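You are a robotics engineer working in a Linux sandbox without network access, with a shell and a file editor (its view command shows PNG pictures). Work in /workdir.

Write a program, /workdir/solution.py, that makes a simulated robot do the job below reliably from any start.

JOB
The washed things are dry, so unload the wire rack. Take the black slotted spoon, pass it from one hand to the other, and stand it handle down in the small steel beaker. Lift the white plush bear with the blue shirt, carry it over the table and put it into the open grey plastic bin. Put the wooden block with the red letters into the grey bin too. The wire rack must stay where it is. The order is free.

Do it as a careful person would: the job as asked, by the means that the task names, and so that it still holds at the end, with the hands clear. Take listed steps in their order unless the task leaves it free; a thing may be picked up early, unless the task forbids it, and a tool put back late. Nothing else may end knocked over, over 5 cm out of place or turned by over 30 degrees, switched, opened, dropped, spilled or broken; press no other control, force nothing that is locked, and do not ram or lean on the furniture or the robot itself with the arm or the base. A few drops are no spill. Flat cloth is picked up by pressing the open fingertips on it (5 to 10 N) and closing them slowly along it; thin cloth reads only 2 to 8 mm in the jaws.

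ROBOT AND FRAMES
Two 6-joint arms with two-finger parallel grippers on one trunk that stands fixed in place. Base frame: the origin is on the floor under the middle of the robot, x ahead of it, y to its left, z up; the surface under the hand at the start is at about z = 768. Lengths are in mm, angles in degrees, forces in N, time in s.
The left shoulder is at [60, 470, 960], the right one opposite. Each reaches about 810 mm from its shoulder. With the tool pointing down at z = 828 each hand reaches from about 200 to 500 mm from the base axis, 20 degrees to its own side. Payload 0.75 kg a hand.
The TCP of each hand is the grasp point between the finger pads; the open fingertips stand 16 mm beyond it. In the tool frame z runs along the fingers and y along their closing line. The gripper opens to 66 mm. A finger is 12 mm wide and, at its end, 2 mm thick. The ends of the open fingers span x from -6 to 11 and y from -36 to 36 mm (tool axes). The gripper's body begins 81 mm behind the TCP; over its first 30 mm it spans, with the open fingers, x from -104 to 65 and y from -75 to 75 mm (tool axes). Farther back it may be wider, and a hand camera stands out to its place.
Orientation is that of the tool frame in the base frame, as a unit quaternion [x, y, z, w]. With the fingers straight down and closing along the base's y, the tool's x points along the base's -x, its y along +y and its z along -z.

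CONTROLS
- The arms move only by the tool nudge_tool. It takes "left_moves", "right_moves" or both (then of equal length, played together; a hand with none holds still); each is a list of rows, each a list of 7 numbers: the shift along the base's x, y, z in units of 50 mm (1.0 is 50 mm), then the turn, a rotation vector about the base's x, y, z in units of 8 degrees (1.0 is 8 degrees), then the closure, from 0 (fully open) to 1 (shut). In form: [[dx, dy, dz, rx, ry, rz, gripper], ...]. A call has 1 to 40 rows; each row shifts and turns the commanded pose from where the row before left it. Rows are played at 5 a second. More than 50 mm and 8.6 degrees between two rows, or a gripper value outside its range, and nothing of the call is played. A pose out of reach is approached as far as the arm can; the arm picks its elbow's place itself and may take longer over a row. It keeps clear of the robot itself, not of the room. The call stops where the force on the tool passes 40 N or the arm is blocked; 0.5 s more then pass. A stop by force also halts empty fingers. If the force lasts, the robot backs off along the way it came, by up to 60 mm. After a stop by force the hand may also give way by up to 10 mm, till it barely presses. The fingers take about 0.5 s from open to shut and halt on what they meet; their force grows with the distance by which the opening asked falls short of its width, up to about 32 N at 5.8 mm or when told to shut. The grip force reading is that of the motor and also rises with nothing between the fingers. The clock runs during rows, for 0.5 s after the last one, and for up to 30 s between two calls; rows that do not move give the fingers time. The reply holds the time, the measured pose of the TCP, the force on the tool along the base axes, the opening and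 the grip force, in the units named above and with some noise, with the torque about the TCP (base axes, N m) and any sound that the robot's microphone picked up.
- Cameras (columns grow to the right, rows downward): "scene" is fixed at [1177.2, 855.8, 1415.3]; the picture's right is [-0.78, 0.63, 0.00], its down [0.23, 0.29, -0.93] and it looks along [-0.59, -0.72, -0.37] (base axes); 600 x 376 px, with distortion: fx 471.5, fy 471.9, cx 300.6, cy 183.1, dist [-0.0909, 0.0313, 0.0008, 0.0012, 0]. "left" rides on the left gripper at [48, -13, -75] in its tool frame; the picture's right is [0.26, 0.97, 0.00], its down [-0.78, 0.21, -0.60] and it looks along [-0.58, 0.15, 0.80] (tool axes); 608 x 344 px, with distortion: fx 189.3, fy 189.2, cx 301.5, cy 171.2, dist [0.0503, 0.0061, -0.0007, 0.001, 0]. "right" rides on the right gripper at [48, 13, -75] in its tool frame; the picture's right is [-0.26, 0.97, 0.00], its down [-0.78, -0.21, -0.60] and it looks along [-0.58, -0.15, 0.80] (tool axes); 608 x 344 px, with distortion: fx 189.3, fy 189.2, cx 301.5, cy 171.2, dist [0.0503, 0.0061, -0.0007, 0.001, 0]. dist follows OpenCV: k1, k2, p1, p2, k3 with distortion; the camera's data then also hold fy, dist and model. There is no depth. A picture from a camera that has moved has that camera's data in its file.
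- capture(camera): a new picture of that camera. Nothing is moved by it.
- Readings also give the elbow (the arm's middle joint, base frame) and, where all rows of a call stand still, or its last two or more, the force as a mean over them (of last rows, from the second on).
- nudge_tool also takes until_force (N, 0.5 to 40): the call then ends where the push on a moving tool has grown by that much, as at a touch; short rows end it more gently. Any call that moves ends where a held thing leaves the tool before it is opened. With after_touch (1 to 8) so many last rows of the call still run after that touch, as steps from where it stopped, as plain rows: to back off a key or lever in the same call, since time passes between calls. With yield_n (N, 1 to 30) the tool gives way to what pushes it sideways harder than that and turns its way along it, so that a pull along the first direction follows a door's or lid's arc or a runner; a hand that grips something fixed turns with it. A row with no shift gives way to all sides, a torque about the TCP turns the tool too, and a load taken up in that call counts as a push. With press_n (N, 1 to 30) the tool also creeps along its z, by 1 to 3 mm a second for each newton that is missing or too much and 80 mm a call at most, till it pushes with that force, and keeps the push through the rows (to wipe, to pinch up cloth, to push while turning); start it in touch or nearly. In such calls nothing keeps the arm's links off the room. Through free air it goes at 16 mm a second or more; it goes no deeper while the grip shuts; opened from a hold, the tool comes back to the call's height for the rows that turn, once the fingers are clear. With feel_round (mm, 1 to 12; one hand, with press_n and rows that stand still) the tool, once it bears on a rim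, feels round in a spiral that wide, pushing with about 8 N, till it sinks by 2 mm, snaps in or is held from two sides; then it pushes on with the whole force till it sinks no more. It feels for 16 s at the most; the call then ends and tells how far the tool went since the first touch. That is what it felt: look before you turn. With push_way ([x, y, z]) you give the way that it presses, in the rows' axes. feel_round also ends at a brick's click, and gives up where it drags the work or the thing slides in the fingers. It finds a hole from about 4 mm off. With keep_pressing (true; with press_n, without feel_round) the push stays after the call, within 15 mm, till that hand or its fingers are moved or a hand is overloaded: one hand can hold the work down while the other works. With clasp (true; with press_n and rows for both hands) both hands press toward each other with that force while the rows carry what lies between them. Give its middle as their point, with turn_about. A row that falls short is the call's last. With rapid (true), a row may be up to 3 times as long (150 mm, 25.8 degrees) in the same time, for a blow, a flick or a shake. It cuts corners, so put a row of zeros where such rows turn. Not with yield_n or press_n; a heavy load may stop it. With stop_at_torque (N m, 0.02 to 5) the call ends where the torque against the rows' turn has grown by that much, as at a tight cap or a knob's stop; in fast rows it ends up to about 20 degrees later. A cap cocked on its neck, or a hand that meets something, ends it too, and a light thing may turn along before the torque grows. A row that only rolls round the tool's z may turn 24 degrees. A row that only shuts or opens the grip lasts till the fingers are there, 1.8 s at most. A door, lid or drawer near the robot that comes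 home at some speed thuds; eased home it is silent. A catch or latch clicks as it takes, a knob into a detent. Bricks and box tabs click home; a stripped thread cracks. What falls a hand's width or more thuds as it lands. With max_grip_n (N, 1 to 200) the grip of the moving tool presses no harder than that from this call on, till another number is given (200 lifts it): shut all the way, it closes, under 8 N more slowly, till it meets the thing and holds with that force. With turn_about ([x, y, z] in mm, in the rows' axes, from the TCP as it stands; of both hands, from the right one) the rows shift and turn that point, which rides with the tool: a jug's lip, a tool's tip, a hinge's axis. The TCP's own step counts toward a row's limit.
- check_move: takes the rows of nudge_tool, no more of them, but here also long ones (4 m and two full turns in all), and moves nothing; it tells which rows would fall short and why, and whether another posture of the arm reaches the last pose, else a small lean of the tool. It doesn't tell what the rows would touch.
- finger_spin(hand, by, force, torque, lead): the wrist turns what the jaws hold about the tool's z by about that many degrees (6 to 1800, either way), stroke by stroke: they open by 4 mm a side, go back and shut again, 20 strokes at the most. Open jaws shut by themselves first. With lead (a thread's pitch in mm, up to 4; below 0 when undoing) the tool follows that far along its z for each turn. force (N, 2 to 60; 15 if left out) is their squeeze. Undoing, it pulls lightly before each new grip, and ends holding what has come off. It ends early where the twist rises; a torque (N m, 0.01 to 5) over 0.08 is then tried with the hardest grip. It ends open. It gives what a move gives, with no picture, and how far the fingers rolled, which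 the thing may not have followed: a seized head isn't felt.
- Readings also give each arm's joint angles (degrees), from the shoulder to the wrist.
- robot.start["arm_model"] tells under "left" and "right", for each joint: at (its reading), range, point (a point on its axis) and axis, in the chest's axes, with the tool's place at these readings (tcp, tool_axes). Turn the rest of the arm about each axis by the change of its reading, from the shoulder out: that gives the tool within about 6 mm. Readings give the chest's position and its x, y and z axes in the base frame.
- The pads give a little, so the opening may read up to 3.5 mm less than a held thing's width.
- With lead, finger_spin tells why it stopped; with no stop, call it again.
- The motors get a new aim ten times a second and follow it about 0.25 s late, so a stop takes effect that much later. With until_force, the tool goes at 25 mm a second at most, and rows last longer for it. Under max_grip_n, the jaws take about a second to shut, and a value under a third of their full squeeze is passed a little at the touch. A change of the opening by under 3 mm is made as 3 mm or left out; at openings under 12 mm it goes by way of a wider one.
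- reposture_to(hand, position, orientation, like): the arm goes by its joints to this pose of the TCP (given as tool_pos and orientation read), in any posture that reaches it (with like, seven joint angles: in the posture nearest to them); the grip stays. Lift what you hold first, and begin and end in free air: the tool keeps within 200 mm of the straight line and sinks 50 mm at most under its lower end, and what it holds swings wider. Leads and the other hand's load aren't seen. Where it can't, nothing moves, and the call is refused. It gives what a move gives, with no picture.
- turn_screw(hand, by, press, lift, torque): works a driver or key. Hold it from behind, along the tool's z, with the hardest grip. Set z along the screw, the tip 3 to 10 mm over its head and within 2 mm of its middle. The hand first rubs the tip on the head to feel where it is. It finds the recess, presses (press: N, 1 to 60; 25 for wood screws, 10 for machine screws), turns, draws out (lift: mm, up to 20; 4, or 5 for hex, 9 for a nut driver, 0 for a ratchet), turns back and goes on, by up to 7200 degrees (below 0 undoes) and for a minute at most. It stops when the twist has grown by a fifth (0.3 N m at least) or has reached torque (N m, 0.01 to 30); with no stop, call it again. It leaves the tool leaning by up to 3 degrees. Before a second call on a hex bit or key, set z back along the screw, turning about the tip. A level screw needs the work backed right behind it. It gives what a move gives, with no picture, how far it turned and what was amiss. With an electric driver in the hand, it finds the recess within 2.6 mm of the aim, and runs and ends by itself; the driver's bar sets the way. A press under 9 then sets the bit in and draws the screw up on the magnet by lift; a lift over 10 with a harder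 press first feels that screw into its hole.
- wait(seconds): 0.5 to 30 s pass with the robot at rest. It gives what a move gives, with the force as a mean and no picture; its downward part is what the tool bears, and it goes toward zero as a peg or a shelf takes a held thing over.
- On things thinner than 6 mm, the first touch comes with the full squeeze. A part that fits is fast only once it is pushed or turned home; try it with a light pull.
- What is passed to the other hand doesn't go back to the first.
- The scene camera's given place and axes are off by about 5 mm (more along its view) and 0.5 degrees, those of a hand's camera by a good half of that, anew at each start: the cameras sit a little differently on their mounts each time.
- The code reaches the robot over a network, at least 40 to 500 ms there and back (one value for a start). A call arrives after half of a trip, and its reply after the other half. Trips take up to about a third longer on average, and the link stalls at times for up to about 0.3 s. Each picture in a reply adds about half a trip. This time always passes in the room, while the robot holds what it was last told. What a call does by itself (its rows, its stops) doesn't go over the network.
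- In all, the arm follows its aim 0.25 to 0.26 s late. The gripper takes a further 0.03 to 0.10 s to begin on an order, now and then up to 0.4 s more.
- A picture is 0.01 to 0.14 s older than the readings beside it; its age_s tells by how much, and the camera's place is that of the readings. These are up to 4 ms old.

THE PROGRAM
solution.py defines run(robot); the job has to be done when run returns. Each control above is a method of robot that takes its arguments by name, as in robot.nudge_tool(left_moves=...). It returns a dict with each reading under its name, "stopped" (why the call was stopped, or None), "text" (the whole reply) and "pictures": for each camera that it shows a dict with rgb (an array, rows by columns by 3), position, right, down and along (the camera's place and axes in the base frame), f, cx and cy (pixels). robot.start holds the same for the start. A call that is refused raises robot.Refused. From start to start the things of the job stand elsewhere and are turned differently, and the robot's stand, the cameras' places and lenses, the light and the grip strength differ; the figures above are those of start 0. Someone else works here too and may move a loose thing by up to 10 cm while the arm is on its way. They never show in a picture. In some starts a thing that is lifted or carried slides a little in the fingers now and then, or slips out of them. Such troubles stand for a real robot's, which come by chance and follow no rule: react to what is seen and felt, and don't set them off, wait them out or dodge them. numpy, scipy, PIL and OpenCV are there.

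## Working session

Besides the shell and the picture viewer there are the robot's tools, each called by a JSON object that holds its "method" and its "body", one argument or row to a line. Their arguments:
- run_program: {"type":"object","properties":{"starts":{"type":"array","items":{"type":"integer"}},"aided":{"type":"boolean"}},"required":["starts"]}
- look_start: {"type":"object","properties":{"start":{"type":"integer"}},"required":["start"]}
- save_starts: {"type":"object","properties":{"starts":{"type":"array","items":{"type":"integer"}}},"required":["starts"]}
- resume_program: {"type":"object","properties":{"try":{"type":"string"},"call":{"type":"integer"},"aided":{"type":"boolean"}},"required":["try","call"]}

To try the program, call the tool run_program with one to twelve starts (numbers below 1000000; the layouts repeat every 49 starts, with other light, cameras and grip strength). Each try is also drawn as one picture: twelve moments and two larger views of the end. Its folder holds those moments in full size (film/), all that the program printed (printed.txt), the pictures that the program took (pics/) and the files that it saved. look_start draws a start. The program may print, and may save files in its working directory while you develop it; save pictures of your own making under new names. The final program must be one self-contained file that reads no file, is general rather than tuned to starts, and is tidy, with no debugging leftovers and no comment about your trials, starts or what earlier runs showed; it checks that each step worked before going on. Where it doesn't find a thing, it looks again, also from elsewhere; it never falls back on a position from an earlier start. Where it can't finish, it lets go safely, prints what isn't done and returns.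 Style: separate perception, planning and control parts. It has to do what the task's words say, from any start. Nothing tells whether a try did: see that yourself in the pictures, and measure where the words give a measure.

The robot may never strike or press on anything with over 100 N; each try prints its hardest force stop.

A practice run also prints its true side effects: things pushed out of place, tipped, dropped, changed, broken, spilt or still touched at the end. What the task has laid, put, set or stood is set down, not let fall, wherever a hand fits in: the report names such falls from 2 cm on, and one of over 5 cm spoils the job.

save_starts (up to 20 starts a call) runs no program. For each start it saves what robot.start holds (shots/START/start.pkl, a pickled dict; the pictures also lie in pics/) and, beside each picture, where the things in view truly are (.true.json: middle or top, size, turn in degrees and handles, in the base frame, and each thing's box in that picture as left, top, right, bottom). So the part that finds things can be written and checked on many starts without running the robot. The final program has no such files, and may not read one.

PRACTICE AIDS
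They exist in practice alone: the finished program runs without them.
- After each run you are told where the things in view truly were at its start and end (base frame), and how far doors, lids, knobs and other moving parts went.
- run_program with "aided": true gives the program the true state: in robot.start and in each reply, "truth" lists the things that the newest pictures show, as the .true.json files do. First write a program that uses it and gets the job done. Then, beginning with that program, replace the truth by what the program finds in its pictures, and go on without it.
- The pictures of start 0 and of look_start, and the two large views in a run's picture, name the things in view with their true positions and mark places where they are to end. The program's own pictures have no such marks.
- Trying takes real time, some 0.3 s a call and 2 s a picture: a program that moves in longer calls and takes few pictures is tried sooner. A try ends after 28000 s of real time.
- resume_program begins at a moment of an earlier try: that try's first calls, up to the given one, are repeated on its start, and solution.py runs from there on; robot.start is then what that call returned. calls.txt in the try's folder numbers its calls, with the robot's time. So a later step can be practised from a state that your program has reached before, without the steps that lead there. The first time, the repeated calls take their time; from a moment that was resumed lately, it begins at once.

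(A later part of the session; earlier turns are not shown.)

```bash
cd /workdir && cat src/00_head.py src/10_geometry.py src/15_shapes.py
```

```text
"""Unload the wire rack: bear and block into the grey bin, spoon by way of both hands into the beaker.

The parts: geometry, shapes of the things, perception, planning, control, and the job itself.
Lengths are in mm, angles in degrees. The arms' readings are off by some degrees, so each picture
that shows the rack also calibrates them; all places are kept in a frame that is fixed to the rack
and lies close to the base frame.
"""
from copy import copy
from functools import cached_property
from itertools import product

import cv2
import numpy as np
from scipy.optimize import least_squares
from scipy.spatial import ConvexHull
from scipy.spatial.transform import Rotation

TABLE, TABLE_FRONT = 768.0, 200.0
UP = np.array([0.0, 0.0, 1.0])
NOTHING = np.zeros((0, 3))
SIDES = ("right", "left")
OPENING = 66.0


# ---------------------------------------------------------------- geometry

def unit(v):
    v = np.asarray(v, float)
    return v / (np.linalg.norm(v, axis=-1, keepdims=True) + 1e-12)


def norm(v):
    return float(np.linalg.norm(v))


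def turn(rotvec):
    """Rotation matrix of a rotation vector in degrees."""
    return cv2.Rodrigues(np.radians(np.asarray(rotvec, float)))[0]


def heading(yaw):
    return np.array([np.cos(np.radians(yaw)), np.sin(np.radians(yaw)), 0.0])


def yaw_of(v):
    return float(np.degrees(np.arctan2(v[1], v[0])))


def flat(v):
    return np.array([v[0], v[1], 0.0])


def at_height(v, z):
    return np.array([v[0], v[1], z], float)


def grid(*axes):
    """All combinations of the given values, one a row."""
    return np.stack(np.meshgrid(*axes, indexing="ij"), -1).reshape(-1, len(axes)).astype(float)


def hand_axes(yaw=0.0, lean=0.0, roll=0.0):
    """Tool axes with the fingers down, then leaning toward the heading yaw and rolled sideways."""
    return turn(yaw * UP) @ turn([0, -lean, 0]) @ turn([roll, 0, 0]) @ np.diag([-1.0, 1.0, -1.0])


class Pose:
    """A rigid frame: origin p, and its axes as the columns of R."""

    def __init__(self, p=(0, 0, 0), R=np.eye(3)):
        self.p, self.R = np.array(p, float), np.array(R, float)

    def __matmul__(self, other):
        return Pose(self.apply(other.p), self.R @ other.R)

    def inv(self):
        return Pose(-self.p @ self.R, self.R.T)

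    def apply(self, points):
        return np.asarray(points, float) @ self.R.T + self.p

    def local(self, points):
        return (np.asarray(points, float) - self.p) @ self.R

    def shifted(self, step):
        return Pose(self.p + step, self.R)

    def twisted(self, twist, pivot=None):
        """This frame turned by twist[:3] about the pivot (or its origin), then shifted by twist[3:]."""
        pivot, R = self.p if pivot is None else pivot, turn(twist[:3])
        return Pose(pivot + R @ (self.p - pivot) + twist[3:], R @ self.R)

    def minus(self, other):
        """The twist that takes the other frame to this one."""
        return np.r_[Rotation.from_matrix(self.R @ other.R.T).as_rotvec(degrees=True), self.p - other.p]

    def toward(self, other, share):
        return self.twisted(other.minus(self) * share)


class Kinematics:
    """One arm with its elbow up. Joints: waist, upper arm's rise, elbow, forearm roll, wrist bend, spin."""

    def __init__(self, start, side):
        model = start["arm_model"][side]
        points = np.array(model["point"], float)
        self.shoulder = points[1] + start["chest position"]
        self.upper, self.fore = norm(points[3] - points[1]), norm(points[5] - points[3])
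        self.hand = norm(model["tcp"] - points[5])

    def links(self, pose):
        """The ends of the upper arm and of the forearm."""
        waist, rise = self.inverse(pose)[:2]
        elbow = self.shoulder + self.upper * turn(waist * UP) @ turn([0, -rise, 0])[:, 0]
        return np.array([[self.shoulder, elbow], [elbow, pose.p - self.hand * pose.R[:, 2]]])

    def forward(self, q):
        waist = turn(q[0] * UP)
        upper, fore = waist @ turn([0, -q[1], 0]), waist @ turn([0, q[2] - q[1], 0])
        hand = fore @ turn([q[3], 0, 0]) @ turn([0, q[4], 0]) @ turn([q[5], 0, 0])
        p = self.shoulder + self.upper * upper[:, 0] + self.fore * fore[:, 0] + self.hand * hand[:, 0]
        return Pose(p, np.c_[-hand[:, 2], hand[:, 1], hand[:, 0]])

    def inverse(self, pose):
        """Joint angles for a pose; beyond its reach the arm points there, stretched."""
        wrist = pose.p - self.hand * pose.R[:, 2] - self.shoulder
        a, b, d = self.upper, self.fore, norm(wrist)
        at_shoulder, at_wrist = np.degrees(np.arccos(np.clip(
            [(a * a + d * d - b * b) / (2 * a * d), (b * b + d * d - a * a) / (2 * b * d)], -1, 1)))
        waist, rise = yaw_of(wrist), np.degrees(np.arcsin(wrist[2] / d))
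        fore = turn(waist * UP) @ turn([0, at_wrist - rise, 0])
        z = pose.R[:, 2] @ fore
        roll, bend = np.degrees([np.arctan2(z[1], -z[2]), np.arccos(np.clip(z[0], -1, 1))])
        y = pose.R[:, 1] @ fore @ turn([roll, 0, 0]) @ turn([0, bend, 0])
        return np.array([waist, rise + at_shoulder, at_shoulder + at_wrist, roll, bend,
                         np.degrees(np.arctan2(y[2], y[1]))])


# ---------------------------------------------------------------- shapes

def bent_wire(corners, radii, step):
    """Points and tangents along a closed wire with right-angled, rounded corners."""
    corners, out = np.array(corners, float), []
    for i, (here, r) in enumerate(zip(corners, radii)):
        after, r_after = corners[(i + 1) % len(radii)], radii[(i + 1) % len(radii)]
        u, v = unit(here - corners[i - 1]), unit(after - here)
        count = max(1, round(1.6 * r / step))
        for t in (np.arange(count) + 0.5) / count * np.pi / 2:
            out.append((here + r * (u * (np.sin(t) - 1) + v * (1 - np.cos(t))), u * np.cos(t) + v * np.sin(t)))
        length = norm(after - here) - r - r_after
        count = round(length / step)
        out += [(here + v * (r + length * (k + 0.5) / count), v) for k in range(count)]
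    return out


def rack_wires(step):
    """The rack: two loops of wire each way, their ends bent up. The origin is its middle, on the table."""
    out = []
    for order, half, inner, outer, low in (((0, 1, 2), 143.7, 32.1, 118.8, 2.5), ((1, 0, 2), 161.0, 12.0, 98.5, 7.2)):
        for sign in (-1, 1):
            a, b, top = sign * inner, sign * outer, 108.0
            corners = np.array([(half, a, low), (half, a, top), (half, b, top), (half, b, low),
                                (-half, b, low), (-half, b, top), (-half, a, top), (-half, a, low)])
            out += bent_wire(corners[:, order], [5, 17.5, 17.5, 5] * 2, step)
    return np.array([o[0] for o in out]), np.array([o[1] for o in out])


RACK_POINTS, RACK_TANGENTS = rack_wires(9.0)


def camera_mount(side):
    """Where a hand's camera is meant to sit, in the tool frame."""
    s = 1 if side == "right" else -1
    axes = np.array([[-0.2561 * s, 0.9667, 0], [-0.7757, -0.2056 * s, -0.5967], [-0.5768, -0.1528 * s, 0.8025]])
    return Pose([48.2, 13.0 * s, -75.0], Rotation.from_matrix(axes.T).as_matrix())


def fingertip_outline(sign, width):
    """A fingertip as its camera sees it: a long edge, the two corners, the other long edge (tool frame)."""
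    points = np.array([[14, 11.5, -9], [9, 0, 16], [-1.5, 0, 16], [-10.7, 2.6, -9]])
    return (points + [0, width / 2, 0]) * [1, sign, 1]


def gripper_parts(width):
    """Convex pieces that cover a gripper, each as its corners in the tool frame; the fingers come first."""
    finger = np.r_[grid([-1.5, 9], [0, 3], [16]), grid([-11, 14], [0, 12], [-9]), grid([-21, 20], [0, 33], [-36, -64])]
    fingers = [(finger + [0, width / 2, 0]) * [1, sign, 1] for sign in (-1, 1)]
    rail, bracket = grid([-36, 28], [-80, 80], [-64, -100]), grid([-116, 0], [-32, 32], [-90, -135])
    wrist, camera = grid([-32, 32], [-32, 32], [-100, -225]), grid([20, 65], [-28, 28], [-66, -111])
    return fingers + [rail, bracket, wrist, camera]


PAD = np.array([3.0, 0.0, 5.0])  # the middle of the finger pads
```

```bash
cd /workdir && cat src/20_view.py src/25_things.py
```

```text
# ---------------------------------------------------------------- perception: pictures

def sample(image, uv):
    """Bilinear lookup at pixel places; zero outside the image."""
    uv = np.asarray(uv, np.float32)
    count = uv.size // 2
    padded = np.full((-(-count // 1024) * 1024 + 1024, 2), -9, np.float32)
    padded[:count] = np.clip(uv.reshape(-1, 2), -9, 9999)
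    values = cv2.remap(image, padded.reshape(-1, 1024, 2), None, cv2.INTER_LINEAR)
    return values.reshape(-1, *image.shape[2:])[:count].reshape(uv.shape[:-1] + image.shape[2:])


def blur(image, sigma):
    return cv2.GaussianBlur(np.asarray(image, np.float32), (0, 0), sigma)


def disc(size):
    return cv2.getStructuringElement(cv2.MORPH_ELLIPSE, (size, size))


def ramp(value, zero, one):
    return np.clip((value - zero) / (one - zero), 0, 1)


def ridges(image, sigma):
    """Scaled second derivatives, from which ridge_strength reads bright lines of any direction."""
    smooth = blur(image, sigma)
    parts = [cv2.Sobel(smooth, cv2.CV_32F, *order) for order in ((2, 0), (1, 1), (0, 2))]
    return np.stack(parts, -1) * np.float32(-sigma ** 2 / 4)


def ridge_strength(ridge, normal):
    nx, ny = normal[..., 0], normal[..., 1]
    return ridge[..., 0] * nx * nx + 2 * ridge[..., 1] * nx * ny + ridge[..., 2] * ny * ny


class View:
    """A picture with its camera's pose, and with the pixels marked that the hands hide."""

    def __init__(self, picture, pose=None):
        self.rgb = np.asarray(picture["rgb"], np.uint8)
        self.focal = np.array([picture["f"], picture.get("fy", picture["f"])], float)
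        self.centre = np.array([picture["cx"], picture["cy"]], float)
        self.dist = np.array(picture.get("dist", np.zeros(5)), float)
        axes = np.array([picture[key] for key in ("right", "down", "along")], float).T
        self.pose = pose or Pose(picture["position"], Rotation.from_matrix(axes).as_matrix())
        self.clear = np.ones(self.rgb.shape[:2], np.float32)

    def project(self, points, pose=None):
        """Pixel places of points; those beside or behind the camera land far outside the picture."""
        local = (pose or self.pose).local(points)
        depth = np.maximum(local[..., 2], np.hypot(local[..., 0], local[..., 1]) / 3 + 1e-6)
        x, y = local[..., 0] / depth, local[..., 1] / depth
        k1, k2, p1, p2, k3 = self.dist
        r2 = x * x + y * y
        radial = 1 + r2 * (k1 + r2 * (k2 + r2 * k3))
        bent = np.stack([x * radial + 2 * p1 * x * y + p2 * (r2 + 2 * x * x),
                         y * radial + p1 * (r2 + 2 * y * y) + 2 * p2 * x * y], -1)
        return bent * self.focal + self.centre

    def ray(self, uv):
        plain = (np.asarray(uv, float) - self.centre) / self.focal
        plain = cv2.undistortPoints(plain.reshape(-1, 1, 2), np.eye(3), self.dist).reshape(-1, 2)
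        return unit(np.c_[plain, np.ones(len(plain))] @ self.pose.R.T).reshape(np.shape(uv)[:-1] + (3,))

    def on_level(self, uv, z):
        """Where the pixels' rays reach the height z."""
        ray = self.ray(uv)
        return self.pose.p + ray * (z - self.pose.p[2]) / np.minimum(ray[..., 2:], -1e-3)

    def hide(self, corners, margin):
        """Mark a convex body as hiding what lies behind it."""
        share = np.linspace(0, 1, 9)[:, None, None, None]
        points = (corners[:, None] * share + corners[None] * (1 - share)).reshape(-1, 3)
        points = points[self.pose.local(points)[:, 2] > 5]
        if len(points) > 2:
            hull = cv2.convexHull(np.clip(self.project(points), -3000, 3000).astype(np.int32))
            cv2.fillConvexPoly(self.clear, hull, 0)
            cv2.polylines(self.clear, [hull], True, 0, 2 * margin + 1)

    def without(self, corners):
        """A copy in which a convex body counts as hidden."""
        view = copy(self)
        view.clear = self.clear.copy()
        view.hide(corners, 2)
        return view

    def sees(self, points):
        return sample(self.clear, self.project(points)) > 0.99

    @cached_property
    def log_rgb(self):
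        return np.log(blur(self.rgb, 0.7) + 12)

    @cached_property
    def looks(self):
        """For each pixel, from 0 to 1, how it differs from the wooden table."""
        red, green, blue = np.moveaxis(self.log_rgb, -1, 0)
        tint = blue - red
        wood = red[(tint < -0.65) & (self.clear > 0)]
        light = red - (np.median(wood) if len(wood) > 500 else np.log(180, dtype=np.float32))
        grey = ramp(tint, -0.7, -0.25) * ramp(tint, 0.6, 0.3)
        dark = np.maximum(grey * ramp(light, -0.2, -0.65), ramp(tint, 0.6, 0.3) * ramp(light, -0.65, -1.1))
        streak = np.maximum(dark, ramp(cv2.morphologyEx(red, cv2.MORPH_BLACKHAT, disc(21)), 0.2, 0.55))
        return {"grey": ramp(tint, -0.7, -0.2), "blue": ramp(tint, 0.2, 0.8), "red": ramp(red - green, 0.25, 0.8),
                "pale": ramp(green - blur(green, 6), -0.15, 0.2) * ramp(tint, -0.05, -0.15),
                "white": grey * ramp(light, -0.7, -0.25), "dark": dark, "dark streak": streak,
                "near dark": cv2.dilate(streak, disc(5))}

    @cached_property
    def tabletop(self):
        """The pixels that have the table behind them: those within the hull of all the wood in view."""
        wood = cv2.erode(((self.looks["grey"] < 0.3) * self.clear).astype(np.uint8), disc(9))
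        spots = self.on_level(np.r_[[[0, 0]], 2 * np.argwhere(wood[::2, ::2])[:, ::-1]], TABLE)[1:]
        spots = spots[(spots[:, 0] > TABLE_FRONT - 40) & (np.hypot(spots[:, 0], spots[:, 1]) < 1300)]
        mask = np.zeros_like(self.clear)
        if len(spots) > 2:
            hull = spots[cv2.convexHull(spots[:, :2].astype(np.float32), returnPoints=False).ravel()]
            outline = np.linspace(hull, np.roll(hull, -1, 0), 12, axis=1).reshape(-1, 3)
            cv2.fillPoly(mask, [self.project(outline).round().astype(np.int32)], 1)
        return cv2.dilate(mask, disc(9))

    @cached_property
    def wiry(self):
        """How much greyer than its surroundings a thin thing is."""
        grey = self.log_rgb[..., 2] - self.log_rgb[..., 0]
        return np.minimum(cv2.morphologyEx(grey, cv2.MORPH_TOPHAT, disc(13)), 0.5)


# ---------------------------------------------------------------- perception: the rack as a landmark

class RackFit:
    """A camera's pose, found by laying the rack's wires over its picture."""

    def __init__(self, view, rack, pivot, spread, search):
        self.view, self.pivot, self.prior = view, pivot, np.diag(np.asarray(spread, float) ** -2)
        self.points, self.tangents = rack.apply(RACK_POINTS), RACK_TANGENTS @ rack.R.T
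        self.ridges = {sigma: ridges(view.wiry, sigma) for sigma in (1.5, 2.5)}
        guesses = [np.zeros(6)] + (self.rough_turns() if search else [])
        self.score, self.seen, twist, information = max(map(self.refine, guesses), key=lambda fit: fit[0])
        self.pose = view.pose.twisted(twist, pivot)
        lever = np.eye(6)
        lever[3:, :3] = np.radians(np.cross(np.eye(3), self.pose.p - pivot)).T
        self.covariance = lever @ np.linalg.inv(information) @ lever.T
        self.good = self.score > max(75, (0.42 if search else 0.45) * self.seen)

    def place(self, twist, points):
        return self.view.project(points, self.view.pose.twisted(twist, self.pivot))

    def wires(self, twist):
        """Which points are in view, their pixels, and the normals of the wires there."""
        uv = self.place(twist, self.points)
        along = unit(self.place(twist, self.points + self.tangents) - uv)
        seen = np.flatnonzero(sample(self.view.clear, uv) > 0.99)
        return seen, uv[seen], along[seen, ::-1] * [-1, 1]

    def rough_turns(self):
        seen, uv, normal = (part[::2] for part in self.wires(np.zeros(6)))
        slopes = np.stack([self.place(step, self.points[seen]) - uv for step in np.eye(6)[:3]])
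        turns = grid(*[np.arange(-11, 11.1)] * 3)
        ridge = sample(ridges(self.view.wiry, 3.0) * self.view.clear[..., None], uv + np.tensordot(turns, slopes, 1))
        score = np.clip(ridge_strength(ridge, normal), 0, 0.05).sum(1)
        return [np.r_[best, 0, 0, 0] for best in peaks(turns, score, apart=2.5, count=4)]

    def refine(self, twist):
        for span, sigma in ((8, 2.5), (6, 2.5), (5, 1.5), (4, 1.5), (3, 1.5), (2.5, 1.5), (2.5, 1.5)):
            seen, uv, normal = self.wires(twist)
            offsets = np.arange(-span, span + 0.01, 0.25)
            strength = ridge_strength(sample(self.ridges[sigma], uv[:, None] + offsets[:, None] * normal[:, None]),
                                      normal[:, None])
            best = (strength * np.exp(-0.5 * (offsets / span) ** 2)).argmax(1)
            peak = strength[np.arange(len(seen)), best]
            weight = np.minimum(peak / 0.06, 1) * (peak > 0.015) * (abs(offsets[best]) < span)
            target, points = uv + offsets[best, None] * normal, self.points[seen]
            for _ in range(2):
                miss, *moved = (((self.place(twist + step, points) - target) * normal).sum(1)
                                for step in np.r_[np.zeros((1, 6)), 0.1 * np.eye(6)])
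                slope = (np.array(moved) - miss) / 0.1
                trust = weight / (1 + (4 * miss / span) ** 2)
                information = (slope * trust) @ slope.T + self.prior
                twist = twist - np.linalg.solve(information, slope @ (trust * miss) + self.prior @ twist)
        return (weight * np.exp(-miss ** 2 / 2)).sum(), len(seen), twist, information


def peaks(places, scores, apart, count):
    """The best-scoring places that differ by more than apart in some coordinate."""
    found = []
    for index in np.argsort(-scores)[:2000]:
        if all((abs(places[index] - other) > apart).any() for other in found):
            found.append(places[index])
            if len(found) == count:
                break
    return found


def rack_candidates(view):
    """Likely poses of the rack, from a search over the table in front of the robot."""
    cell, low, size, border = 3.0, np.array([-100.0, -750.0]), (370, 500), 75
    places = low + cell * np.moveaxis(np.indices(size), 0, -1)
    levels = {}
    for height in (5, 108):
        uv = view.project(np.dstack([places, np.full(size, TABLE + height)]))
        levels[height] = ridges(sample(view.wiry * view.clear, uv).T, 1.8).transpose(1, 0, 2)
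    level = abs(RACK_TANGENTS[:, 2]) < 0.1
    poses, scores = [], []
    for yaw in np.arange(-90, 90, 3.0):
        R, total, strengths = turn(yaw * UP), 0, {}
        for point, tangent in zip(RACK_POINTS[level][::2], RACK_TANGENTS[level][::2]):
            kind = (5 if point[2] < 50 else 108, abs(tangent[0]) > 0.5)
            if kind not in strengths:
                strengths[kind] = np.clip(ridge_strength(levels[kind[0]], R[:, int(kind[1])]), 0, 0.05)
            i, j = border + np.round((R @ point)[:2] / cell).astype(int)
            total = total + strengths[kind][i:i + size[0] - 2 * border, j:j + size[1] - 2 * border]
        i, j = np.unravel_index(total.argmax(), total.shape)
        poses.append([*places[i + border, j + border], yaw])
        scores.append(total.max())
    best = peaks(np.array(poses), np.array(scores), apart=np.array([15, 15, 8]), count=3)
    return [Pose([x, y, TABLE], turn(yaw * UP)) for x, y, yaw in best]


def find_rack(view, least):
    """The rack's pose and the pose that the view then has; None if less than this share of its wires show."""
    fits = [(RackFit(view, rack, view.pose.p, [0.4, 0.4, 3, 30, 30, 4], search=False), rack)
            for rack in rack_candidates(view)]
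    fit, rack = max(fits, key=lambda pair: pair[0].score)
    if fit.score < max(60, least * fit.seen):
        return None
    # A camera's place and bearing are known better than where its rays meet the table.
    back = view.pose.minus(fit.pose) * [0, 0, 1, 1, 1, 0]
    return rack.twisted(back, fit.pose.p), fit.pose.twisted(back)


def fingertip_corners(view, outline):
    """The two corners of a dark fingertip that is expected near this outline, or None."""
    expected = view.project(outline)
    inside, edges = expected.mean(0), []
    for a, b, count in zip(expected[:-1], expected[1:], (20, 6, 20)):
        normal = unit(b - a)[::-1] * [-1, 1]
        share = (np.arange(count)[:, None] + 1.5) / (count + 2)
        edges.append((a + share * (b - a), normal * np.sign(normal @ (a - inside))))
    red = blur(view.rgb[..., 0], 0.6)
    capped, shifts = np.minimum(red, 130), grid(*[np.arange(-16, 17)] * 2)[:, None]
    contrast = sum((sample(capped, uv + shifts + 2 * n) - sample(capped, uv + shifts - 2 * n)).sum(1) for uv, n in edges)
    lines = []
    for uv, normal in edges:
        across = uv[:, None] + shifts[contrast.argmax()] + np.arange(-4, 4.01, 0.1)[:, None] * normal
        rise = sample(red, across + 0.7 * normal) - sample(red, across - 0.7 * normal)
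        sharp = rise.max(1) > 15
        if sharp.mean() < 0.7:
            return None
        found = across[np.arange(len(uv)), rise.argmax(1)][sharp].astype(np.float32)
        dx, dy, x, y = cv2.fitLine(found, cv2.DIST_HUBER, 0.3, 0.01, 0.01).ravel()
        lines.append(np.cross([x, y, 1], [dx, dy, 0]))
    corners = np.cross(lines[:2], lines[1:])
    corners = corners[:, :2] / (corners[:, 2:] + 1e-12)
    return corners if norm(np.diff(corners - expected[1:3], axis=0)) < 3 else None


class Calibration:
    """A Kalman filter for how the hands and their cameras truly lie, given the readings."""

    BASE = [0.3, 0.3, 1.5, 12, 12, 3]
    JOINTS, SAG, FOOT, MOUNT = [1.5, 1.5, 1.5, 3, 3, 3], [0.7], [0.4] * 3 + [2.5] * 3, [0.35] * 3 + [3] * 3
    PLAY = np.diag([0.25] * 3 + [1.0] * 3) ** 2
    DRIFT = np.diag([0, 0, 0.05, 0.4, 0.4, 0] + 2 * ([0.05] * 7 + [0] * 12)) ** 2

    def __init__(self, arms):
        self.arms = arms
        spread = np.array(self.BASE + 2 * (self.JOINTS + self.SAG + self.FOOT + self.MOUNT))
        self.covariance = np.diag(spread ** 2)
        self.adopt(np.zeros(len(spread)))

    def adopt(self, state):
        self.state, self.adopted = state, {side: self.parts(side, state) for side in SIDES}

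    def parts(self, side, state=None):
        """The transform of the arm's foot, its joint offsets, its sag, and its camera's mount."""
        if state is None:
            return self.adopted[side]
        joints, sag, foot, mount = np.split(state[6:].reshape(2, -1)[SIDES.index(side)], [6, 7, 13])
        foot = Pose().twisted(foot, self.arms[side].shoulder).twisted(state[:6], np.array([400, 0, TABLE]))
        return foot, joints, sag[0], camera_mount(side).twisted(mount)

    def offsets(self, side, pose, joints, sag):
        return joints + sag * (norm(flat(pose.p - self.arms[side].shoulder)) / 250 - 2) * np.eye(6)[1]

    def true(self, side, read, state=None):
        arm, (foot, joints, sag, _) = self.arms[side], self.parts(side, state)
        return foot @ arm.forward(arm.inverse(read) + self.offsets(side, read, joints, sag))

    def joints(self, side, true):
< truncated lines 294-372 >
... its own frame.

    look: how the picture looks at its origin      rest: the origin's height over the table
    period: the yaw after which it looks the same  cell: the steps of a search, in mm and degrees
    wobble: the roll, pitch and rise it may have   clearly: the contrast that its outline must have
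    pieces: its convex parts, as surface points    distance: from how far it is best looked at
    widths: what the gripper may read holding it
    probes(eye, slack): pairs of places on both sides of its outline, as it is seen from there
    grips(): for each way to take it a cost, the point, the yaw of the closing line, and the largest roll
    berths(): the spots and yaws at which it may lie in the bin
    """

    wobble, pitches, core, plain = (0, 0, 0), (0,), 1.0, True
    leans, opening, sink = (-12, 0, 15, 30, 45, 60), OPENING, 0

    def mask(self, view):
        """The pixels that tell something about it."""
        return view.clear * view.tabletop if self.plain else view.clear

    @cached_property
    def skin(self):
        return np.concatenate(self.pieces)

    def apart(self, pose, other):
        """How far it lies apart in two poses."""
        return norm(pose.p - other.p)

    def seated(self, pose, width):
        """Its pose in the tool frame after the fingers have closed on it to this width."""
        return pose


class Beaker(Thing):
    """The origin is the middle of its mouth."""
    name, look, rest, period, cell, clearly, distance = "beaker", "dark", 100.0, 0, (7, 0), 0.6, 250
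    floor, leans = 3.0, (15, 30, 45, 60)
    pieces = [np.concatenate([26 * circle(18) - UP * depth for depth in range(0, 101, 10)])]

    def probes(self, eye, slack):
        ring = circle(20)
        return [edge("dark", 24 * ring, ring, slack + 1), ("dark", 8 * ring[::2], (27 + slack) * ring[::2], 1.0)]


class Bin(Thing):
    """The origin is the middle of its rim; x runs along it."""
    name, look, rest, period, cell, clearly, distance = "bin", "grey", 75.0, 180, (16, 9), 0.42, 370
    floor, half = 4.0, np.array([130, 95, 0])
    rim, along = map(np.array, zip(*bent_wire(half * [(1, 1, 0), (-1, 1, 0), (-1, -1, 0), (1, -1, 0)], [16] * 4, 9)))
    outward = np.cross(along, UP)
    wall = -12 * outward - rest * UP
    pieces = [(rim - 3 * outward + np.linspace(0, 1, 8)[:, None, None] * wall).reshape(-1, 3)]

    def probes(self, eye, slack):
        rim, outward, wall = self.rim[::2], self.outward[::2], self.wall[::2]
        faces_eye = ((eye - rim) * np.cross(wall, self.along[::2])).sum(-1, keepdims=True) > 0
        sight = unit(eye - rim)
        outward = unit(outward - (outward * sight).sum(-1, keepdims=True) * sight)
        return [edge("grey", rim + wall * faces_eye, outward, slack)]

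    def holds(self, pose, point):
        return (abs(pose.local(point)) < self.half - 10)[:2].all()

    def apart(self, pose, other):
        return min(np.linalg.norm(pose.apply(self.rim) - other.apply(way * self.rim), axis=1).max() for way in (1, -1))


class Block(Thing):
    """A cube; each face has a red frame, a pale band and a red sign."""
    name, look, rest, period, cell, clearly, distance = "block", "red", 17.0, 90, (2, 15), 0.42, 220
    wobble, widths, plain, opening, sink = (5, 5, 3), (28, 39), False, 55, -2
    pieces = [17 * grid(*[np.linspace(-1, 1, 4)] * 3)]
    faces = [turn(rotvec) for rotvec in ([0, 0, 0], [90, 0, 0], [-90, 0, 0], [0, 90, 0], [0, -90, 0])]
    square = np.array([turn(yaw * UP) @ [1, share, 0] for yaw in range(0, 360, 90) for share in (-0.75, 0, 0.75)])

    def probes(self, eye, slack):
        probes = []
        for R in self.faces:
            frame, band = ((half * self.square + 17 * UP) @ R.T for half in (14.5, 10.8))
            weight = 5.5 * np.maximum(unit(eye - 17 * R[:, 2]) @ R[:, 2] - 0.2, 0)
            probes += [("red", frame, band, weight), ("pale", band, frame, weight)]
        return probes

    def grips(self):
        return [(abs(skew) / 15, np.zeros(3), yaw + skew, 18) for yaw in (0, 90) for skew in (-7, 0, 7)]

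    def berths(self):
        return list(product(grid([-85, 85], [-36, -18, 0, 18, 36], [0]), range(0, 360, 90)))

    def seated(self, pose, width):
        return centred(pose, np.eye(3)[abs(pose.R[1]).argmax()], np.zeros(3))


class Bear(Thing):
    """The origin is in its neck; x runs from the head to the feet."""
    name, look, rest, period, cell, clearly, distance = "bear", "grey", 34.0, 360, (9, 18), 0.55, 260
    wobble, widths, core, plain, sink = (0, 6, 5), (2, 55), 0.88, False, 3
    head, head_size = np.array([-33.0, 0, 2]), np.array([35.0, 38, 34])
    shirt, shirt_size = np.array([26.0, 0, 0]), np.array([28.0, 37, 26])
    ears = [ball_skin([-60, y, 0], [14] * 3)[::4] for y in (-34, 34)]
    pieces = [np.concatenate([ball_skin(head, head_size + 2)] + ears), ball_skin([30, 0, 0], [30, 54, 30]),
              ball_skin([68, 0, 2], [24, 32, 22])]

    def probes(self, eye, slack):
        return [ball_edge("white", self.head, self.head_size, eye, slack + 2, 20),
                ball_edge("blue", self.shirt, self.shirt_size, eye, slack + 7, 20)]

    def grips(self):
        return [(abs(skew) / 20, np.array([2.0, 0, 0]), 90 + skew, 12) for skew in (-15, 0, 15)]

    def berths(self):
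        return [(turn(yaw * UP) @ [x, y, 0], yaw) for yaw in (0, 180) for x in (-28, 8) for y in (-10, 10)]


class Spoon(Thing):
    """The origin is on the handle, near the head; x runs toward the head, z stands on its face."""
    name, look, rest, period, cell, clearly, distance = "spoon", "dark", 11.0, 360, (4, 4), 0.6, 270
    wobble, widths, sink, pitches = (12, 12, 7), (0.3, 45), 6, (0, -20, 20, -40, 40, -60, 60)
    end = np.array([-100.0, 0, 0])
    handle, section = grid(np.arange(-92, 20, 10), [0], [0]), np.array([1, 1, 0.58])
    girth = np.interp(handle[:, :1], [-92, -75, 18], [4.6, 5.3, 3.6])
    dome, dome_size = Pose([66, 0, -5], turn([0, 4.3, 0])), np.array([41, 20.5, 9.5])  # the head: half an ellipsoid
    pieces = [grid(np.arange(-100, 25, 8), [-5, 5], [-4, 4]),
              dome.apply(np.r_[circle(18), unit(circle(12) + 1.5 * UP)] * dome_size)]
    bowl = Pose([77, 0, 4], turn([0, 9, 0]))  # where the head is taken, flat between the pads

    def probes(self, eye, slack):
        across = unit(np.cross(eye - self.handle, [1.0, 0, 0]))
        girth = self.girth * np.linalg.norm(across * self.section, axis=-1, keepdims=True)
        sides = [edge("dark streak", self.handle + way * girth, way, slack, girth) for way in (across, -across)]
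        onward = unit(np.cross(eye - self.end, across[:, :1]))
        middle = self.end + [4, 0, 0]
        reach = 4 * np.linalg.norm(onward * self.section, axis=-1, keepdims=True)
        tip = middle + onward * reach + across[:, :1] * [[-1], [0], [1]]
        return sides + [edge("dark streak", tip, onward, 1.5 * slack, weight=2.0), self.head_edge(eye, slack)]

    def head_edge(self, eye, slack):
        sight, (cos, sin, _) = self.dome.local(eye), circle(18).T[..., None]
        toward = unit(sight / self.dome_size)
        across = unit(np.cross(UP + [1e-3, 0, 0], toward))
        upward = np.cross(toward, across)
        upward = np.where(sin > 0, upward, unit(upward * [1, 1, 0]))
        outline, along = (cos * across + sin * upward) * self.dome_size, (cos * upward - sin * across) * self.dome_size
        outward = unit(np.cross(along, sight)) @ self.dome.R.T
        return edge("dark", self.dome.apply(outline), outward, slack, depth=4, weight=outline[..., 0] > -39)

    def grips(self):
        return [(abs(x + 58) / 30, np.array([x, 0.0, 0]), 90, 9) for x in (-73, -58, -43, -28)]

    def neck_grips(self):
        """Grips that leave the handle free for the beaker."""
        return [(0, np.array([16.0, 0, 0]), 90, 9)]

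    def by_head(self, held):
        return held.local(PAD)[0] > 45

    def seated(self, pose, width):
        if self.by_head(pose):
            return centred(pose, self.bowl.R[:, 2], self.bowl.p)
        # The handle is oval and may roll between the pads; the width tells which way it lies.
        axis = 2 if width < 1.2 * np.interp(pose.local(PAD)[0], self.handle[:, 0], self.girth[:, 0]) else 1
        if abs(pose.R[1, axis]) < abs(pose.R[1, 3 - axis]):
            pose = pose @ Pose(R=turn([90, 0, 0]))
        return centred(pose, np.eye(3)[axis], np.zeros(3))


class StandingSpoon(Spoon):
    """Only its head shows over the beaker, turned any way."""
    spine = grid(np.arange(25, 100, 6), [0], [0])

    def probes(self, eye, slack):
        across = unit(np.cross(eye - self.spine, [1.0, 0, 0]))
        return [("near dark", self.spine + way, self.spine + 34 * way, 1.0) for way in (across, -across)]


BEAKER, BIN, BLOCK, BEAR, SPOON = Beaker(), Bin(), Block(), Bear(), Spoon()


def centred(pose, axis, point):
    """A pose in the tool frame, moved so that an axis of it is the closing line and a point is between the pads."""
    axis = pose.R @ axis
    pose = pose.twisted(np.r_[np.degrees(np.cross(axis * np.sign(axis[1]), [0, 1, 0])), 0, 0, 0], PAD)
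    return pose.shifted([0, -pose.apply(point)[1], 0])


class Search:
    """Lays a thing's outline over pictures. A guess is a roll, pitch, yaw and shift that act between base and offset."""

    def __init__(self, thing, sights, offset=Pose()):
        self.thing, self.sights, self.offset = thing, sights, offset

    def frames(self, guesses):
        R = Rotation.from_euler("xyz", guesses[:, :3], degrees=True).as_matrix()
        return guesses[:, None, 3:] + (R @ self.offset.p)[:, None], R @ self.offset.R

    def contrast(self, guesses, slack):
        """For each view and guess, the contrast along the outline and the share of the outline that shows."""
        p, R = self.frames(guesses)
        results = []
        for view, base in self.sights:
            camera, mask = base.inv() @ view.pose, self.thing.mask(view)
            eye = (camera.p - p) @ R
            reach = np.maximum(slack, 1.2 * np.linalg.norm(eye, axis=-1, keepdims=True) / view.focal[0])
            sums = count = 0
            for look, inside, outside, weight in self.thing.probes(eye, reach):
                inside, outside = (view.project(points @ R.transpose(0, 2, 1) + p, camera) for points in (inside, outside))
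                seen = sample(mask, inside) * sample(mask, outside)
                step = sample(view.looks[look], inside) - sample(view.looks[look], outside)
                sums, count = sums + (weight * np.array([seen * step, seen])).sum(-1), count + seen.shape[-1]
            results.append(sums / count)
        return np.stack(results, 1)

    def best(self, seeds, steps, spread):
        """Climb from the best seeds; spread tells how far each part of a guess is likely to lie from zero."""
        def score(guesses, slack):
            chunks = np.array_split(guesses, len(guesses) // 4000 + 1)
            return np.concatenate([self.contrast(chunk, slack)[0].sum(0) for chunk in chunks]) - 0.01 * (
                (guesses / np.maximum(spread, 1e-6)) ** 2).sum(1)

        rng, coarse = np.random.default_rng(0), 0.8 * max(steps[3:])
        guesses = np.array(peaks(seeds, score(seeds, coarse), apart=2.5 * np.maximum(steps, 1), count=10))
        for scale in np.repeat(0.75 ** np.arange(8), 2):
            noise = rng.normal(size=(len(guesses), 20, 6)) * steps * scale
            trials = guesses[:, None] + np.concatenate([noise, -noise], 1)
            scores = score(trials.reshape(-1, 6), coarse * scale).reshape(len(guesses), -1)
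            guesses = np.take_along_axis(trials, np.argsort(-scores)[:, :5, None], 1).mean(1)
        best = guesses[[score(guesses, 1.5).argmax()]]
        ((p,),), (R,) = self.frames(best)
        totals, shares = self.contrast(best, 1.5)[..., 0]
        view, base = self.sights[totals.argmax()]
        return Sighting(self.thing, Pose(p, R), totals, shares, view.sees((base @ Pose(p, R)).apply(self.thing.skin)).mean())


class Sighting:
    """A thing's likeliest pose, judged in the view that shows it best; second is the next view's contrast."""

    def __init__(self, thing, pose, totals, shares, in_view):
        self.pose, self.total, self.shown, self.in_view = pose, totals.sum(), shares[totals.argmax()], in_view
        self.contrast = totals.max() / max(self.shown, 0.6)
        self.second = np.sort(np.r_[0, totals / np.maximum(shares, 0.5)])[-2]
        self.fits = self.contrast > 0.72 * thing.clearly
        self.sure = self.contrast > thing.clearly and in_view > 0.8


def find(thing, views, near, radius, pitch=0):
    """The best match for a thing that rests on the table, at about this pitch, within the radius of a place."""
    stance, (step, yaw_step) = Pose(R=turn([0, pitch, 0])), thing.cell
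    raised = thing.skin[:, 2].min() - stance.apply(thing.skin)[:, 2].min()
    base = Pose(at_height(near, TABLE + thing.rest + raised))
    places = grid(*[np.arange(-radius, radius + 1, step)] * 2, [0])
    places = places[(np.linalg.norm(places, axis=1) <= radius) & (base.apply(places)[:, 0] > TABLE_FRONT)]
    likely, yaws = 0, np.arange(0, thing.period, yaw_step) if thing.period else [0]
    for view in views:
        look = view.looks[thing.look] * thing.mask(view)
        likely = likely + sample(cv2.dilate(look, disc(3)) + blur(look, 7), view.project(base.apply(places)))
    places = places[np.argsort(-likely)[:min(max((likely > 0.6).sum(), 6000 // len(yaws)), 1000)]]
    seeds = np.concatenate([np.c_[np.tile([0, 0, yaw], (len(places), 1)), places] for yaw in yaws])
    roll, nod, height = thing.wobble
    found = Search(thing, [(view, base) for view in views], stance).best(
        seeds, np.array([roll / 2, nod / 2, yaw_step / 1.5, step / 1.2, step / 1.2, height / 2]),
        np.array([roll, nod, np.inf, np.inf, np.inf, height]))
    found.pose = base @ found.pose
    return found


def follow(thing, sights, pose, spread, pivot=(0, 0, 0)):
    """The best match near a pose, which is in the frame that comes with each view. Spread and pivot are in its axes."""
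    centre, spread = pose @ Pose(pivot), np.array(spread, float)
    seeds = np.r_[np.zeros((1, 6)), np.random.default_rng(0).normal(size=(4000, 6)) * spread]
    found = Search(thing, [(view, base @ centre) for view, base in sights], Pose(pivot).inv()).best(
        seeds, np.minimum(spread / 2, [8, 3, 3, 4, 4, 4]), spread)
    found.pose = centre @ found.pose
    return found


def find_standing(views, beaker):
    """The best match for the spoon as it leans in the beaker, handle down."""
    views, base = [view.without(beaker.apply(BEAKER.skin[::5])) for view in views], Pose(beaker.p - 50 * UP)
    seeds = grid([0], np.arange(-84, -58, 2), np.arange(0, 360, 4), [0], [0], [0])
    found = Search(StandingSpoon(), [(view, base) for view in views], Pose([53, 0, 0])).best(
        seeds, np.array([0, 2, 4, 3, 3, 2]), np.array([0, np.inf, np.inf, 5, 5, 3]))
    found.pose = base @ found.pose
    return found
```

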